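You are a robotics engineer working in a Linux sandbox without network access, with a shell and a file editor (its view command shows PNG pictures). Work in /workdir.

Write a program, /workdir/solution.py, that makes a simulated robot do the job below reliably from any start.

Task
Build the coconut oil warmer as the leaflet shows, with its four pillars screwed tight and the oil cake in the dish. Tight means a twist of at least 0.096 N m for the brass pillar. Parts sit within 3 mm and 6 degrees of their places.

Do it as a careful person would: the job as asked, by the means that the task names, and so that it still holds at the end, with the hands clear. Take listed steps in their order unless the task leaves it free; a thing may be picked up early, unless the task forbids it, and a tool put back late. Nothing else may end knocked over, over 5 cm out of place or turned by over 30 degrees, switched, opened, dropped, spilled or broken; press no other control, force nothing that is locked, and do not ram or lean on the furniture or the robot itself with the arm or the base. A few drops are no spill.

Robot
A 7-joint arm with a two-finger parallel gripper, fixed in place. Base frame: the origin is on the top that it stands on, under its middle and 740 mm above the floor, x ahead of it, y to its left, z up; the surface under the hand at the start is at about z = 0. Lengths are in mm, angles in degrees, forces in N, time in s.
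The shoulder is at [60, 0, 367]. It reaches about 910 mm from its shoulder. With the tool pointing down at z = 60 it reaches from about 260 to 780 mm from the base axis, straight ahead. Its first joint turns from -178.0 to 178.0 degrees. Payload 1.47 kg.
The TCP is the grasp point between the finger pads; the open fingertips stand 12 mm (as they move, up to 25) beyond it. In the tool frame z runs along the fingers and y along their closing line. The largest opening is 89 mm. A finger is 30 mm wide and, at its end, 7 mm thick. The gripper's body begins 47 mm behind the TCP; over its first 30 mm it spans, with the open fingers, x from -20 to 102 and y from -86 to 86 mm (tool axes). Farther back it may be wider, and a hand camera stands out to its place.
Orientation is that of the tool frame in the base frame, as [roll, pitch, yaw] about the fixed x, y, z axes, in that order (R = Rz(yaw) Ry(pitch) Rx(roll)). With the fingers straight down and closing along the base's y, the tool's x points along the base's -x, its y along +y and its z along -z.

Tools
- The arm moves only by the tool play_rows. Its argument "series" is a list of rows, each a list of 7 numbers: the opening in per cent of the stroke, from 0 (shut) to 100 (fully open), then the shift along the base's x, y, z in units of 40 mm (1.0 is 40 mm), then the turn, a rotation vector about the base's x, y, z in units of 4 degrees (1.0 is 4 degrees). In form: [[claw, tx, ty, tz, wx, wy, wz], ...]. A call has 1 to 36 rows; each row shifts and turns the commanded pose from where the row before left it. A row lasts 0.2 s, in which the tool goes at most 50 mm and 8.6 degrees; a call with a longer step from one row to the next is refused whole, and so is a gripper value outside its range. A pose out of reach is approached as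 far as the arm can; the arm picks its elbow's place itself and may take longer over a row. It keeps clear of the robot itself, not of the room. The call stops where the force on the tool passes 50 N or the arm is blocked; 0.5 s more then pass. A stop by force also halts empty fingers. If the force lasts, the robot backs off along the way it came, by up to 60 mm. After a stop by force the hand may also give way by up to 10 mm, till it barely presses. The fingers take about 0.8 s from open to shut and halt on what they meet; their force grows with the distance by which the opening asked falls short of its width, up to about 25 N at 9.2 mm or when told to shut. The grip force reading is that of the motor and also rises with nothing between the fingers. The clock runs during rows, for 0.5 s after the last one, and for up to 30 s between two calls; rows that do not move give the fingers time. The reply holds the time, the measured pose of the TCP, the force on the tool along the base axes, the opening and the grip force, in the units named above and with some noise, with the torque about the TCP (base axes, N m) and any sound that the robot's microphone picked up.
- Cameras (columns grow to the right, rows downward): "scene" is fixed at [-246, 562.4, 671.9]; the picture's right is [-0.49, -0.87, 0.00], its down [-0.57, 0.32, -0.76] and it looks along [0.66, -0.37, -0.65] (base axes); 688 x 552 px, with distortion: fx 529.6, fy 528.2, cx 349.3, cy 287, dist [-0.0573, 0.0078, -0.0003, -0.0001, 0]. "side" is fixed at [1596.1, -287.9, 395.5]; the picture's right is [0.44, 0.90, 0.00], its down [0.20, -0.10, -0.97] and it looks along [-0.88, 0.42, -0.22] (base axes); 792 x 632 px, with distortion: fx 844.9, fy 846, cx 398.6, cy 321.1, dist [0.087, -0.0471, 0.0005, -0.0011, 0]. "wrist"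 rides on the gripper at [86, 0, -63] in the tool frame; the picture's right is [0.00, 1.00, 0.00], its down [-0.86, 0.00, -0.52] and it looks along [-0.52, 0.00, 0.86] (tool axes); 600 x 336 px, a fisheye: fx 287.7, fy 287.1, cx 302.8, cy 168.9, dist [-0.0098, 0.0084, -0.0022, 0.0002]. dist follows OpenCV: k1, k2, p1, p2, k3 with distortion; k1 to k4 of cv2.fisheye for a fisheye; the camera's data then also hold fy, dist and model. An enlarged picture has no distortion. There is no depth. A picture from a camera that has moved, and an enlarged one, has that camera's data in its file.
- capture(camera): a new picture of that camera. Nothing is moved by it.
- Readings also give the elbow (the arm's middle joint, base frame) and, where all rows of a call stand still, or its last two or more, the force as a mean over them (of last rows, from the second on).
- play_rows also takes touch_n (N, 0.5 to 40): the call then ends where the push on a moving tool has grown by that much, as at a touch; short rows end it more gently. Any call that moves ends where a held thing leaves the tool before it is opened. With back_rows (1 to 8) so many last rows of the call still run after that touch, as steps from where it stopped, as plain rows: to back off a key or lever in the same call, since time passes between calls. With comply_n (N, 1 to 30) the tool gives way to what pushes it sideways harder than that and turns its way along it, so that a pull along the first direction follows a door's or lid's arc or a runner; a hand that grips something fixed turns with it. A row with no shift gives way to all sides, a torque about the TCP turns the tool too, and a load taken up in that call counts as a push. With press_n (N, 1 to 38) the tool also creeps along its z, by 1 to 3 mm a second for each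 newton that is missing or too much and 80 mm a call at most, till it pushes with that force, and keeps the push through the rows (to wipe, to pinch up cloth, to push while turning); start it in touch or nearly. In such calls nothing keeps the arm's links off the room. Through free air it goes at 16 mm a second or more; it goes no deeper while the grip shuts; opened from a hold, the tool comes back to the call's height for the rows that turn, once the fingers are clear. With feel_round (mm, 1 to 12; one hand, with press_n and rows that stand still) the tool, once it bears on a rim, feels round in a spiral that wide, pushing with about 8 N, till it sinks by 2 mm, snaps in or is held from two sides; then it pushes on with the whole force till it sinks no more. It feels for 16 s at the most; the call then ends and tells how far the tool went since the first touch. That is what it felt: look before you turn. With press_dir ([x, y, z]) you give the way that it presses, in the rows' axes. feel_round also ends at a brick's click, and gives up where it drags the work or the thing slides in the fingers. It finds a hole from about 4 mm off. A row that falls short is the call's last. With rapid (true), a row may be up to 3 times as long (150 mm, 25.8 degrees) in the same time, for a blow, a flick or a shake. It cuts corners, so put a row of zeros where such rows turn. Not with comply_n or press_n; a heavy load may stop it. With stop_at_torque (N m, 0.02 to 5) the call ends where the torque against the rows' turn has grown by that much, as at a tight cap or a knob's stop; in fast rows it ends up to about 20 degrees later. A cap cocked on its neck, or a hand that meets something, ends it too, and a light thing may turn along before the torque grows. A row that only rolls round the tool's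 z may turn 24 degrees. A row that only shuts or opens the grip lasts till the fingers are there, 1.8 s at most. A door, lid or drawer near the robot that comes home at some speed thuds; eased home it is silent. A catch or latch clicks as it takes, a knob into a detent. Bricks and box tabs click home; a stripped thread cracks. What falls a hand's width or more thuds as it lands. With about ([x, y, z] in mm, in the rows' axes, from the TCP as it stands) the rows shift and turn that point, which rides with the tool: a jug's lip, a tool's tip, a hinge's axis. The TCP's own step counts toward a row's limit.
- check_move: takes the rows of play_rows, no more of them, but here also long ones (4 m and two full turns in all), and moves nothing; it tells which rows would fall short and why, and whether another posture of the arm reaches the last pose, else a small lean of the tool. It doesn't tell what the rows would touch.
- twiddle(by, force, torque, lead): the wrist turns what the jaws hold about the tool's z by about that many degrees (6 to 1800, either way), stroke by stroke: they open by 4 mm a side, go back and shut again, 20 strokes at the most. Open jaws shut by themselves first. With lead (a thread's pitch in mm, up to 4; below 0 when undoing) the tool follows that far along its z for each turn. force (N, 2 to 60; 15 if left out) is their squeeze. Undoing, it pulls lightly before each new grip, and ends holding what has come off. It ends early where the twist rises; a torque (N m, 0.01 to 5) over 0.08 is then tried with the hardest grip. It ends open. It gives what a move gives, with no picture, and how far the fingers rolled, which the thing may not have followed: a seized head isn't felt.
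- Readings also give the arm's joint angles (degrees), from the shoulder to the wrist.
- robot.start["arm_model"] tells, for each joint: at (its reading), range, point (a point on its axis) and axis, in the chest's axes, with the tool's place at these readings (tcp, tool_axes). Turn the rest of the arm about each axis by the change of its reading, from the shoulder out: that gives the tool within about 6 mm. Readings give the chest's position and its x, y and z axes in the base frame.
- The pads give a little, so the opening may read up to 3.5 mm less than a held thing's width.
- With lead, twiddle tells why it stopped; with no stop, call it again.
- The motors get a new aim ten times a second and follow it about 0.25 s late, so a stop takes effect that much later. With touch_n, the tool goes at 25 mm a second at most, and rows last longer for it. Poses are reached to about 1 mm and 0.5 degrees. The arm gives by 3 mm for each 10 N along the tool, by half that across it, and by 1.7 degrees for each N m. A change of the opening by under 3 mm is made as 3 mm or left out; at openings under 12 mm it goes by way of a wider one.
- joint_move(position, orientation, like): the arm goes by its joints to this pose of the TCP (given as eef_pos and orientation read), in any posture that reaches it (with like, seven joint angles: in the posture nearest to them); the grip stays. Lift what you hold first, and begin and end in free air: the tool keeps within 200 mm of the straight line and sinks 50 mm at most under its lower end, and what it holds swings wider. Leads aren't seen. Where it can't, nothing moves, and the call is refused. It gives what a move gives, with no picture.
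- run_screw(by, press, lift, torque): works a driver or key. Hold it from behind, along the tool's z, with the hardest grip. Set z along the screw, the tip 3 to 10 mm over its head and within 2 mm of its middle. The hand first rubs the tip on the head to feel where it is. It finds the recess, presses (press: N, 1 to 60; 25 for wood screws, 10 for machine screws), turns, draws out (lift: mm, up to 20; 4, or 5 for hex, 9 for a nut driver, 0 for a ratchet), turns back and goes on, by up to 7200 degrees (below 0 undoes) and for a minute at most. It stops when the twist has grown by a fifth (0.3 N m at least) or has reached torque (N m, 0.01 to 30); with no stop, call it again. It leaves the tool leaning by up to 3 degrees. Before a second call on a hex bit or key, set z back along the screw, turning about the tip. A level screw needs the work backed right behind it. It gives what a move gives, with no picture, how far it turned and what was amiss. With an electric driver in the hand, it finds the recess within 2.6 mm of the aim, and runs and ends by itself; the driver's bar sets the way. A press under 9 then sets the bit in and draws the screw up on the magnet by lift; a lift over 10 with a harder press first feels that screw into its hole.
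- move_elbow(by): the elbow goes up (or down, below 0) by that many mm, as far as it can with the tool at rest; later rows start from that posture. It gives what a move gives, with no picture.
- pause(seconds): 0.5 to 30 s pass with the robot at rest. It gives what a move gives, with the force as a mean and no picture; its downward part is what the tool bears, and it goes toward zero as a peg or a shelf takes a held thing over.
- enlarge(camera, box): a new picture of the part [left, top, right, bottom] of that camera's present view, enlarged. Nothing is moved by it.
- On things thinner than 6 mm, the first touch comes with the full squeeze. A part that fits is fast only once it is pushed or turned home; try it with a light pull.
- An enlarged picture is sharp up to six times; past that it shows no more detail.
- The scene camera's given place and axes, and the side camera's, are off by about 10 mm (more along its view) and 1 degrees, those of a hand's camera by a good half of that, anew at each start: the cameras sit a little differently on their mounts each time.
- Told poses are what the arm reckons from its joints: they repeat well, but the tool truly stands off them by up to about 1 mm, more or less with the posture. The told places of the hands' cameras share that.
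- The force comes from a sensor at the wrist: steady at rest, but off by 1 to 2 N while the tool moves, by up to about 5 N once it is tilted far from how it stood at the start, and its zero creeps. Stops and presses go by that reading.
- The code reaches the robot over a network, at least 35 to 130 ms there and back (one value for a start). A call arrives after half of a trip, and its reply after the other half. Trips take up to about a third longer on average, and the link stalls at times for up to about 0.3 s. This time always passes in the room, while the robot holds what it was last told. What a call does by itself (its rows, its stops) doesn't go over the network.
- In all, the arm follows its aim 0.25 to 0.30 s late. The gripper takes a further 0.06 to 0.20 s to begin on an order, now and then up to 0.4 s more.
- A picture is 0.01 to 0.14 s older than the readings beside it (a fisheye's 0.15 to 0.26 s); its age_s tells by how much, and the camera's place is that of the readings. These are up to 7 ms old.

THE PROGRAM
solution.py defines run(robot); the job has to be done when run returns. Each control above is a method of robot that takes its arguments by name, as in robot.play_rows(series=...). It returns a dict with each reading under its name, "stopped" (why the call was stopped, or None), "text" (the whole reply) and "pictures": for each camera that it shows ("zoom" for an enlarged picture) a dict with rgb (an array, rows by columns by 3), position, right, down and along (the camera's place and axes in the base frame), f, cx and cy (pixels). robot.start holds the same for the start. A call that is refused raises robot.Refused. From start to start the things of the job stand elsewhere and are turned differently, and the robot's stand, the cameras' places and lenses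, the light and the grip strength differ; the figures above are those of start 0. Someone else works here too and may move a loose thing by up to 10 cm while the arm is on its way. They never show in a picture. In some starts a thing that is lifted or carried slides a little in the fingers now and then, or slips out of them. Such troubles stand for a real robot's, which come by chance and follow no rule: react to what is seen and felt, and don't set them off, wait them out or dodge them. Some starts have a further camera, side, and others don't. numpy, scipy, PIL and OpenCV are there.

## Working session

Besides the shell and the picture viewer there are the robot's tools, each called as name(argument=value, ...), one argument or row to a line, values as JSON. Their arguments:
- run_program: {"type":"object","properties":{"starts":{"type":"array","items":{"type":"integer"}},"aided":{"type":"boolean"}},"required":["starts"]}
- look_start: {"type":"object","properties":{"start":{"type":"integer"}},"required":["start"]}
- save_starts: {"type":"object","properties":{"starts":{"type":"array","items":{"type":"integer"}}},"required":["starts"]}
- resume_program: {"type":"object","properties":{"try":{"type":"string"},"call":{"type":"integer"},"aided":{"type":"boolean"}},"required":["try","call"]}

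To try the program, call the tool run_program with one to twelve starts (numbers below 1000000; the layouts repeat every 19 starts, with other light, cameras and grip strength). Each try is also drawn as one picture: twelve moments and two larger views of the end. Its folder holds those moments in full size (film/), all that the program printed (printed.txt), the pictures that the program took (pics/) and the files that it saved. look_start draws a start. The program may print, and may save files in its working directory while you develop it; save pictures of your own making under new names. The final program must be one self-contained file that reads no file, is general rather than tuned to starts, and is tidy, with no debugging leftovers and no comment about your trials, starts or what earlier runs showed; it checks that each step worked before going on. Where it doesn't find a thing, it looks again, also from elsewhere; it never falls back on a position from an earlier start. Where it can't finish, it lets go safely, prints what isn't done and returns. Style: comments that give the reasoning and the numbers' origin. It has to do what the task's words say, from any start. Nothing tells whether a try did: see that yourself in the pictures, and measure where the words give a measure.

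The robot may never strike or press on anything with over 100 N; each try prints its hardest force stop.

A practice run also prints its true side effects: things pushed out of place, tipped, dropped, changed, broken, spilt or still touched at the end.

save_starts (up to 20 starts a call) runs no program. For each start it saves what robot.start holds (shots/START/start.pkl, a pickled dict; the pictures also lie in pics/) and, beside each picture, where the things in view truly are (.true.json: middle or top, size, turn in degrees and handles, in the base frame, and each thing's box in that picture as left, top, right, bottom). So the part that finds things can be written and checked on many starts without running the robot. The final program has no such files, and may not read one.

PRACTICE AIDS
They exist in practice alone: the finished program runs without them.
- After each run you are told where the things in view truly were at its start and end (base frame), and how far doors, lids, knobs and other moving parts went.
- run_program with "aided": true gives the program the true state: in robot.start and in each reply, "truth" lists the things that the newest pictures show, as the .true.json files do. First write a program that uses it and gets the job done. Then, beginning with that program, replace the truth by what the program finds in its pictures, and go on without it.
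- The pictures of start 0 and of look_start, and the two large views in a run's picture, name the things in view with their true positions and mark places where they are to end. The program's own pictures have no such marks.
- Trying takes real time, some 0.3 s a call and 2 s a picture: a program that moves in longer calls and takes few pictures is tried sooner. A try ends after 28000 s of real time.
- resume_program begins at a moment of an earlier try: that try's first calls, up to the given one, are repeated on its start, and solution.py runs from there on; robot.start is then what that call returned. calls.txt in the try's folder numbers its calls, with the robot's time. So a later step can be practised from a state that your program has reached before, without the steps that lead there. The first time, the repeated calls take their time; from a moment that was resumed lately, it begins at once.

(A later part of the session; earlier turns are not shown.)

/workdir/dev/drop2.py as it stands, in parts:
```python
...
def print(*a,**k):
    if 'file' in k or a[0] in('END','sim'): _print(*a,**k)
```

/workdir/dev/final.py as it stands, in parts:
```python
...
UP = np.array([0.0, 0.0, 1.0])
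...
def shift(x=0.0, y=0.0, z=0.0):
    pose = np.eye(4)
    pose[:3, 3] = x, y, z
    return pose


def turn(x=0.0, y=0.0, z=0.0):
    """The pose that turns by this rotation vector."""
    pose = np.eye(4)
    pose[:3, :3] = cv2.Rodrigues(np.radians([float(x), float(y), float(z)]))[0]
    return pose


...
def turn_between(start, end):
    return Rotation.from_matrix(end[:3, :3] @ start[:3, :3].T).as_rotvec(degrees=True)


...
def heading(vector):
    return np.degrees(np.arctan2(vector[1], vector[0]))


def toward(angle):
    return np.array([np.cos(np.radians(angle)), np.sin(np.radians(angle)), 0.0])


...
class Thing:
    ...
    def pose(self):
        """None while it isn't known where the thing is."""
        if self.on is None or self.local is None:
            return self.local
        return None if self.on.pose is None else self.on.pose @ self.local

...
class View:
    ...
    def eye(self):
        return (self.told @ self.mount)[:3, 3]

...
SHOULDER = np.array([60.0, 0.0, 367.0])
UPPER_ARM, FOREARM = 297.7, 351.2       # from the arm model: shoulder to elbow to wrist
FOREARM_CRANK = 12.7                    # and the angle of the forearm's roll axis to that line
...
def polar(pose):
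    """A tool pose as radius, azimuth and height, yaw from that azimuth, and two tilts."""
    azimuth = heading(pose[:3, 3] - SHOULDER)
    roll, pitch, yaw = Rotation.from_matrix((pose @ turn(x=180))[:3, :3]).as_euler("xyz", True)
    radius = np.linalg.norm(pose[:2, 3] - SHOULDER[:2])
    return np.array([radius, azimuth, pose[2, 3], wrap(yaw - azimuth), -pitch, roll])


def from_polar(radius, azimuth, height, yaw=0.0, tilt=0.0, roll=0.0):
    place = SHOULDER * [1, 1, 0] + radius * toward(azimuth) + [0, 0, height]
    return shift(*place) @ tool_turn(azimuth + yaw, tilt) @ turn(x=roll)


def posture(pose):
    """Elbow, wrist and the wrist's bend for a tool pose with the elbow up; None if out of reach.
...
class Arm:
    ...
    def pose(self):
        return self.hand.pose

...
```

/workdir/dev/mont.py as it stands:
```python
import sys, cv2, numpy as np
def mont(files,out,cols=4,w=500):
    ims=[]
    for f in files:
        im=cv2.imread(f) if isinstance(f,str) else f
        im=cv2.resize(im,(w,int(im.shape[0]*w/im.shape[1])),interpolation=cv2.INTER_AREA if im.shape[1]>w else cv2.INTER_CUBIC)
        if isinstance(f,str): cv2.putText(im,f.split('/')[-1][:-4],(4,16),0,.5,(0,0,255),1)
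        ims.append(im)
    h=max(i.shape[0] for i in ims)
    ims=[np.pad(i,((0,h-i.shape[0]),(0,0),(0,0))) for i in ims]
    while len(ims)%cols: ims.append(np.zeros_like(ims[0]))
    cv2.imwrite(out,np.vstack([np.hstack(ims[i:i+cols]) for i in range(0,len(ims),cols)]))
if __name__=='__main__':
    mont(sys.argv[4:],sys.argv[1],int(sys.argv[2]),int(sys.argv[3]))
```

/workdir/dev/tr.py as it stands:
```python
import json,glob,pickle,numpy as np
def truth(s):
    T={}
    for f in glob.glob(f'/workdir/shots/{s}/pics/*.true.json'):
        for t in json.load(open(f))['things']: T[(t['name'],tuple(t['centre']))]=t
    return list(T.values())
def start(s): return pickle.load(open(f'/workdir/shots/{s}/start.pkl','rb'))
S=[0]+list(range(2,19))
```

```bash
cd /workdir/dev; cat t21.py | head -60; cat t5.py; cat mc2.py; ls /workdir /workdir/tries 2>/dev/null | head -40
```

```text
exec(open('final.py').read())
from tr import *
from mont import mont
C=[]
for s in S:
    st=start(s); H=shift(*st['eef_pos']); H[:3,:3]=Rotation.from_euler('xyz',st['orientation'],degrees=True).as_matrix()
    for n in('scene','side'):
        p=st['pictures'].get(n)
        if p is None: continue
        cam=told_pose(p); c=carry(H,np.array([0,0,-90.])); v=c-cam[:3,3]; d=np.linalg.norm(v); v/=d
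        u=project(p,cam,c); h,w=p['rgb'].shape[:2]
        if 60<u[0]<w-60 and 70<u[1]<h-60: C.append((abs(v@H[:3,1]),s,n,p,cam,H,d,st['width']))
C.sort(key=lambda c:-c[0]); ims=[]
for a,s,n,p,cam,H,d,wd in C[:6]:
    def pr(P):
        L=carry(inverse(cam),P); K=np.array([[p['f'],0,p['cx']],[0,p.get('fy',p['f']),p['cy']],[0,0,1]]); return cv2.projectPoints(L.reshape(-1,3),np.zeros(3),np.zeros(3),K,np.array(p['dist'],float))[0][:,0]
    sc=p['f']/d; k=2.2/sc; im=cv2.resize(np.ascontiguousarray(p['rgb'][...,::-1]),None,fx=k,fy=k,interpolation=cv2.INTER_CUBIC); m=np.zeros(im.shape[:2],np.uint8)
    b=hand_balls(wd)
    for u,r in zip(pr(carry(H,b[:,:3])),b[:,3]): cv2.circle(m,tuple((u*k).astype(int).tolist()),int(r*sc*k),1,-1)
    cv2.drawContours(im,cv2.findContours(m,cv2.RETR_LIST,cv2.CHAIN_APPROX_NONE)[0],-1,(255,0,255),1)
    for u in pr(carry(H,np.array([[-55.5,-14.4,-82.7]]))): cv2.circle(im,tuple((u*k).astype(int).tolist()),4,(0,0,255),-1)
    ims.append(cv2.getRectSubPix(im,(520,560),tuple((pr(carry(H,np.array([0,0,-90.])))[0]*k).tolist()))); print(s,n,round(a,2))
mont(ims,'/workdir/v/a.png',3,520)
exec(open('final.py').read())
from tr import *
import time,sys
np.set_printoptions(precision=0,suppress=True,linewidth=170)
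NM={'slate':'slate base','plate':'top plate','cup':'candle cup','chimney':'glass chimney','dish':'teal dish','lid':'teal lid','tealight':'tealight','cake':'coconut oil cake'}
class R:
    def __init__(s,d): s.start=d
    def check_move(s,series): assert len(series)<=36; return {'text':'every row is in reach'}
def setup(s):
    T={t['name']:t for t in truth(s)}; J=Job(R(start(s))); P=lambda t:shift(*t['centre'][:2])@turn(z=t['yaw']); W=J.world; A=J.arm
    for k,n in NM.items():
        if n in T: W[k].put(shift(z=12*(k=='plate'))@P(T[n])); W.table.append(P(T[n])[:3,3])
    W['rack'].put(P(T['round brush'])@shift(y=-28))
    if W['plate'].pose is not None: W['rest'].put(shift(z=-12)@W['plate'].pose)
    if 'leaflet' in T: W['leaflet'].put(P(T['leaflet'])@shift(y=-96.5)@turn(x=60))
    J.legs=0
    def go(path,*a,**k): A.hand.put(path[-1]); A.aim=path[-1]; J.legs+=1
    A.go=go; A.rest=A.raise_elbow=lambda:0; go([J.scout.lookout(640,J.scout.middle)]); return J
def wid(J,w): J.arm.reading={**J.arm.reading,'width':w}
def take(J,part):
    A=J.arm; c=J.choose_grasp(part)
    for _ in range(4):
        if c: break
        J.approach=lambda *a:True; J.drag=lambda t,m,f:print(f'roll{np.linalg.norm(m):.0f}',end=' '); J.scout.sight=lambda p:1; J.drag_clear(part); c=J.choose_grasp(part)
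    if not c: raise Trouble()
    g,op,out=c; g=part.pose@g; o=''
    if not J.scout.try_travel(g@shift(z=-HOVER),op): o+='NOWAY1'
    gap=J.world.room([g],hand_balls(op),but=part)[0][0]; A.go([g]); part.put(part.pose,A.hand); wid(J,GRIPS[part.kind][0]); A.go([out@g]); t=180-lean(g)
    return o+(f"(t{t:.0f},y{polar(g)[3]:.0f})" if t>1 else '')+(f'g{gap:.0f}' if gap<6 else '')+('' if op-GRIPS[part.kind][0]>15 else 'n')
def put(J,part,seats):
    A=J.arm; c=J.choose_seating(part,seats)
    if c is None: return None
    g=J.hand_at(part,*c); o='' if J.scout.try_travel(shift(z=HOVER)@g) else 'NOWAY2'
    part.put(c[0].pose@turn(z=c[1]),c[0].host); wid(J,A.opening+9); A.go([g@shift(z=-HOVER)]); return o+(f'f{c[2]}' if c[2] else '')
if __name__=='__main__':
  for s in ([int(a) for a in sys.argv[1:]] or S):
    J=setup(s); o=f'{s}:'; t0=time.time()
    for part,seat in J.steps():
        if part.pose is None: o+=f' {part.kind}?'; part.put(seat.pose,seat.host); continue
        o+=' '+part.kind[:3]
        try: o+=take(J,part)
        except Trouble: o+=f' NOGRASP r={polar(part.pose)[0]:.0f}'; part.put(seat.pose,seat.host); continue
        r=put(J,part,[seat]); o+='RELAY' if r is None else r
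        part.put(seat.pose if part.kind!='pillar' else shift(z=-4)@seat.pose,seat.host)
    print(o,J.legs,f'{time.time()-t0:.0f}s',flush=True)
from t5 import *
import pickle,warnings; warnings.simplefilter('ignore')
half=int(sys.argv[1]); C=pickle.load(open(f'mc_{sys.argv[2]}{half}.pkl','rb'))
if sys.argv[2]=='m' and half==0: C.append((14,10,shift(8.6,208.4)))
bad=[]
for s,k,P in C:
    J=setup(s); st=J.steps()
    for part,seat in st[:k]: part.put(seat.pose if part.kind!='pillar' else shift(z=-4)@seat.pose,seat.host)
    part,seat=st[k]; part.put(P)
    if polar(shift(*part.middle()))[0]>850: continue
    J.arm.go([J.scout.lookout(*polar(P)[:2])]); wid(J,88); t=time.time()
    try: o=take(J,part); r=put(J,part,[seat]); o+='RELAY' if r is None else r
    except Trouble: o='NO'; bad.append((s,k,P))
    print(s,part.kind[:3],P[:2,3],o,f'{time.time()-t:.0f}s',end='; ',flush=True)
print('\n',len(bad),'of',len(C)); pickle.dump(bad,open(f'mc_{sys.argv[2]}b{half}.pkl','wb'))
/workdir:
dev
kin0.py
pics
runs
shots
solution.py
start0
v
```

```bash
cd /workdir/dev; cat > ik.py <<'EOF'
exec(open('final.py').read())
from tr import *
st=start(0); M=st['arm_model']
if __name__=='__main__': print(M)
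EOF
python3 ik.py; cat ../kin0.py | head -40; cat x3.py | head -50
```

```text
{'at': [4.75, 8.14, 24.25, 121.72, -4.31, 50.9, -148.5], 'range': [[-175.0, 175.0], [-116.0, 118.0], [-175.0, 175.0], [-3.0, 181.0], [-175.0, 175.0], [-95.0, 178.0], [-175.0, 175.0]], 'point': [[60.0, 0.0, 0.0], [60.0, 0.0, 0.0], [101.4, 3.4, 290.1], [146.8, 28.9, 283.3], [418.1, 188.3, 127.4], [418.1, 188.3, 127.4], [482.9, 228.0, 30.4]], 'axis': [[0.0, 0.0, 1.0], [-0.0828, 0.9966, 0.0], [0.1412, 0.0117, 0.9899], [-0.4807, 0.8749, 0.0582], [0.6619, 0.4056, -0.6304], [-0.5226, 0.8526, -0.0001], [0.0005, 0.0001, -1.0]], 'slides': [False, False, False, False, False, False, False], 'tcp': [483.0, 228.0, -119.4], 'tool_axes': [[-1.0, -0.0001, -0.0005], [-0.0001, 1.0, 0.0001], [0.0005, 0.0001, -1.0]]}
import pickle, numpy as np
from scipy.spatial.transform import Rotation as Rot
np.set_printoptions(precision=3,suppress=True,linewidth=150)
for s in (0,2,9):
    d=pickle.load(open(f'shots/{s}/start.pkl','rb')); m=d['arm_model']
    P=np.array(m['point']);A=np.array(m['axis']);q=np.radians(m['at'])
    R=np.eye(3);t=np.zeros(3)
    for i in range(7):
        p=R@P[i]+t;a=R@A[i]
        print(i,p,a)
        Q=Rot.from_rotvec(-q[i]*a/np.linalg.norm(a)).as_matrix()
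        R=Q@R;t=Q@(t-p)+p
    print('tcp',R@np.array(m['tcp'])+t,'\n',(R@np.array(m['tool_axes']).T).T, m['range'])
def _drag(s):
    A,W,S=s.arm,s.world,s.scout; cake,dish=W['cake'],W['dish']; Z=[[0,0,0,0,0,0,0]]
    def look():
        S.sight(dish,1.5); ok=S.sight(cake,6); return (cake.pose-dish.pose)[:2,3]
    az=polar(dish.pose)[1]
    for k,(press,want) in enumerate([(0.3,None),(1.0,None),(1.0,(0,3)),(2.0,(-3,0)),(.6,None),(1.5,None)]):
        top=shift(*dish.pose[:2,3],cake.pose[2,3]+18)@tool_turn(az)@shift(z=-fingertip(0))
        if k==0: S.travel(top@shift(z=-HOVER),0.); A.grip(0); A.rest()
        off=look(); d=(np.zeros(2) if want is None else np.array(want))-off
        p=shift(*off,0)@top
        A.go([p@shift(z=-6)],10.); A.rest(); f0=A.act('pause',seconds=1)['wrist_force']
        st=A.follow([p@shift(z=3)],.6,touch_n=2); z1=A.pose[2,3]-p[2,3]; f1=A.act('pause',seconds=.5)['wrist_force']
        q=shift(z=-press)@A.pose; A.follow([q],1.); f2=A.act('pause',seconds=.5)['wrist_force']
        A.follow([shift(*d,0)@q],1.); f3=A.act('pause',seconds=.5)['wrist_force']; mv=(A.pose-q)[:2,3]
        A.go([shift(z=15)@A.pose],3.); A.go([top@shift(z=-HOVER)]); A.rest()
        log('DRAG',k,'off',off,'moved',mv,'now',look(),'z',round(z1,1),f0,f1,f2,f3)
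Job.build=_drag
```

```bash
cd /workdir/dev; cat >> ik.py <<'EOF'
PT=np.array(M['point'])+[0,0,367]; AX=np.array(M['axis']); AX/=np.linalg.norm(AX,axis=1,keepdims=True); T0=shift(*np.array(M['tcp'])+[0,0,367]); T0[:3,:3]=Rotation.from_matrix(np.array(M['tool_axes']).T).as_matrix()
def fk(q):
    T=np.eye(4)
    for p,a,d in zip(PT,AX,q-np.array(M['at'])): T=T@shift(*p)@turn(*a*d)@shift(*-p)
    return T@T0
def ik(P,q):
    def e(x):
        T=fk(np.r_[x[:2],0,x[2:]]); return np.r_[(T-P)[:3,3],5*turn_between(T,P)]
    r=least_squares(e,np.delete(q,2)); return np.r_[r.x[:2],0,r.x[2:]],np.abs(r.fun).max()
EOF
cat > t22.py <<'EOF'
from ik import *
np.set_printoptions(precision=0,suppress=True,linewidth=170)
def approx(pose):
    _, azimuth, _, yaw, _, _ = polar(pose)
    along, outward = pose[:3, 2], toward(azimuth)
    aside = outward - (outward @ along) * along
    wrist = pose[:3, 3] - 247 * along - 76 * aside / np.linalg.norm(aside)
    span = np.linalg.norm(wrist - SHOULDER)
    if not 155<span<643 or (wrist - SHOULDER) @ outward < 140: return None
    plane=heading(wrist-SHOULDER); outward=toward(plane)
    line = (wrist - SHOULDER) / span
    up = UP - line[2] * line
    run = (UPPER_ARM ** 2 - FOREARM ** 2 + span ** 2) / (2 * span)
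    elbow = SHOULDER + run * line + np.sqrt(UPPER_ARM ** 2 - run ** 2) * up / np.linalg.norm(up)
    pitches = [heading([-link[2], link @ outward]) for link in (wrist - elbow, along)]
    bend = pitches[0] - FOREARM_CRANK - pitches[1]
    side=np.degrees(np.arcsin(along@toward(plane+90)))
    return bend,side,np.degrees(np.arctan(side/bend)),plane
rng=np.random.default_rng(0)
for k in range(45):
    v=np.array([rng.uniform(330,700),0,rng.uniform(20,200),rng.uniform(-160,160),rng.uniform(-48,48),0]); P=from_polar(*v); a=approx(P)
    if a is None: continue
    q,_=ik(from_polar(*v[:4]),np.array([0,20,0,100,0,60,-v[3]])) if v[0]<650 else ik(from_polar(600,*v[1:4]),np.array([0,20,0,100,0,60,-v[3]]))
    for s in np.linspace(0,1,8): q,err=ik(from_polar(*v[:4],v[4]*s),q)
    print(v[[0,2,3,4]],'bend,side,j5,j1',np.array(a),'true',q,round(err),'old',posture(P) is not None)
EOF
python3 t22.py
```

```text
[ 566.   69. -147.  -46.] bend,side,j5,j1 [-30.  31. -46. -12.] true [ -5.  38.   0. 117. 117.  30.  31.] 0 old True
[631. 184.  34.  22.] bend,side,j5,j1 [25. 14. 29. -6.] true [ -2.  31.   0. 105.  28.  29. -59.] 0 old True
[531. 188. 101. -48.] bend,side,j5,j1 [ 46. -47. -45.  22.] true [ 17.  28.   0. 111. -56.  63. -47.] 0 old False
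[647.  26.  73. -31.] bend,side,j5,j1 [ 71. -27. -21.  12.] true [  9.  75.   0.  49. -29.  73. -51.] 0 old True
[649. 117. -64.  -7.] bend,side,j5,j1 [58.  7.  6. -3.] true [-2. 53.  0. 73.  8. 58. 58.] 0 old True
[340.  42.  55.  14.] bend,side,j5,j1 [ -7.  13. -62. -12.] true [   5.   22.    0.  148.   87.   11. -135.] 0 old False
[584. 137.  60. -11.] bend,side,j5,j1 [54. -9. -9.  4.] true [  3.  39.   0.  93. -11.  54. -50.] 0 old True
[380. 150.   8. -18.] bend,side,j5,j1 [54. -2. -2.  2.] true [  1.  14.   0. 130.  -3.  54.  -5.] 0 old True
[510. 180. 139. -14.] bend,side,j5,j1 [ 27. -10. -20.   5.] true [   2.   15.    0.  128.  -20.   29. -120.] 0 old True
[541.  78.  30. -16.] bend,side,j5,j1 [55. -7. -7.  4.] true [  3.  44.   0.  94.  -9.  56. -22.] 0 old True
[475. 180. -87.  12.] bend,side,j5,j1 [ 40. -12. -16.   7.] true [  4.  14.   0. 126. -18.  42. 105.] 0 old True
[361. 170.  92. -25.] bend,side,j5,j1 [ 37. -24. -33.  20.] true [ 11.   1.   0. 147. -37.  44. -51.] 0 old False
[497. 163. -86. -43.] bend,side,j5,j1 [ 57.  38.  34. -22.] true [-16.  30.   0. 110.  45.  66.  42.] 0 old False
[ 480.   56. -131.    8.] bend,side,j5,j1 [ 31.  -6. -10.   3.] true [  1.  34.   0. 120. -11.  32. 142.] 0 old True
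[441. 141. -96.  42.] bend,side,j5,j1 [ 52. -36. -34.  24.] true [ 17.  26.   0. 121. -45.  62. 145.] 0 old False
[465.  39.  41.  41.] bend,side,j5,j1 [-29.  34. -50. -18.] true [  -8.   33.    0.  132.  114.   33. -159.] 0 old True
[493. 192.  -0.  -7.] bend,side,j5,j1 [54.  0.  0. -0.] true [ -0.  19.   0. 114.   0.  54.   0.] 0 old True
[559. 199. 144.  -4.] bend,side,j5,j1 [45. -2. -3.  1.] true [   1.   23.    0.  109.   -3.   45. -141.] 0 old True
[610. 110.   9.  27.] bend,side,j5,j1 [ -2.   5. -70.  -2.] true [  5.  37.   0. 114.  51.   3. -55.] 0 old True
[483. 152.  68.  41.] bend,side,j5,j1 [ 22.  41.  62. -22.] true [ -14.   20.    0.  128.   65.   46. -134.] 0 old False
[373. 151. 137.  45.] bend,side,j5,j1 [ 78.  17.  13. -18.] true [ -13.   28.    0.  114.   21.   79. -162.] 0 old True
[335. 175. 154.  44.] bend,side,j5,j1 [ 82.   9.   7. -12.] true [  -8.   22.    0.  118.   12.   83. -169.] 0 old True
[385. 195. 125.  31.] bend,side,j5,j1 [ 65.  19.  16. -17.] true [ -11.   12.    0.  125.   23.   67. -150.] 0 old True
[508.  62.  97.  41.] bend,side,j5,j1 [ 48.  36.  36. -20.] true [ -14.   45.    0.  103.   46.   59. -144.] 0 old False
[428. 117. -18.  41.] bend,side,j5,j1 [-44. -18.  23.  10.] true [   2.   13.    0.  145. -143.   22.  160.] 0 old True
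[345. 152.  37. -45.] bend,side,j5,j1 [ 78. -14. -10.  17.] true [ 12.  26.   0. 117. -18.  79. -15.] 0 old True
[596.  23.  83.   1.] bend,side,j5,j1 [34.  1.  2. -1.] true [ -0.  52.   0.  94.   2.  34. -85.] 0 old True
[674.  32. 109. -42.] bend,side,j5,j1 [ 34. -41. -50.  15.] true [ 11.  65.   0.  72. -56.  52. -59.] 0 old False
[457.  97. 149.   6.] bend,side,j5,j1 [34.  3.  5. -2.] true [  -1.   25.    0.  126.    5.   34. -155.] 0 old True
[426.  64. 124. -26.] bend,side,j5,j1 [ -2. -25.  85.  16.] true [  3.  25.   0. 137. -81.  23. -43.] 0 old False
[376.  72.  28.   5.] bend,side,j5,j1 [ 7.  3. 20. -2.] true [  2.  17.   0. 151.  17.   8. -43.] 0 old True
[630. 121. -68.  -8.] bend,side,j5,j1 [55.  8.  8. -3.] true [-2. 48.  0. 81.  9. 55. 60.] 0 old True
[633. 133. 147. -13.] bend,side,j5,j1 [ 32.  -7. -13.   3.] true [   1.   39.    0.   98.  -13.   33. -135.] 0 old True
[534. 127. 111. -34.] bend,side,j5,j1 [ 24. -34. -55.  16.] true [  9.  29.   0. 117. -56.  41. -56.] 0 old False
[ 480.  184. -146.   31.] bend,side,j5,j1 [ 80. -13.  -9.   9.] true [  7.  34.   0.  94. -14.  80. 159.] 0 old True
[ 484.  169. -157.  -13.] bend,side,j5,j1 [21.  6. 16. -3.] true [ -1.  12.   0. 136.  14.  21. 143.] 0 old True
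[359. 137. -72.  19.] bend,side,j5,j1 [ 21. -19. -43.  16.] true [  5.   2.   0. 152. -44.  28. 117.] 0 old False
[679.  43. 117. -42.] bend,side,j5,j1 [ 24. -41. -60.  14.] true [ 10.  62.   0.  77. -62.  46. -60.] 0 old False
[471.  97.  -4.  46.] bend,side,j5,j1 [-55.  -4.   4.   2.] true [  3.  38.   0. 152.   6. -55.   1.] 0 old True
[617.  76. -74.  35.] bend,side,j5,j1 [ 33. -35. -47.  14.] true [  9.  49.   0.  92. -51.  47. 122.] 0 old False
[656. 112. -50.  48.] bend,side,j5,j1 [  2. -41. -87.  14.] true [  9.  45.   0.  97. -80.  40. 125.] 0 old False
[447.  53. 122.  30.] bend,side,j5,j1 [ 49.  20.  22. -15.] true [  -9.   39.    0.  112.   28.   53. -153.] 0 old True
[577. 193. 136.  24.] bend,side,j5,j1 [81. 14. 10. -7.] true [  -6.   45.    0.   74.   15.   81. -147.] 0 old True
```

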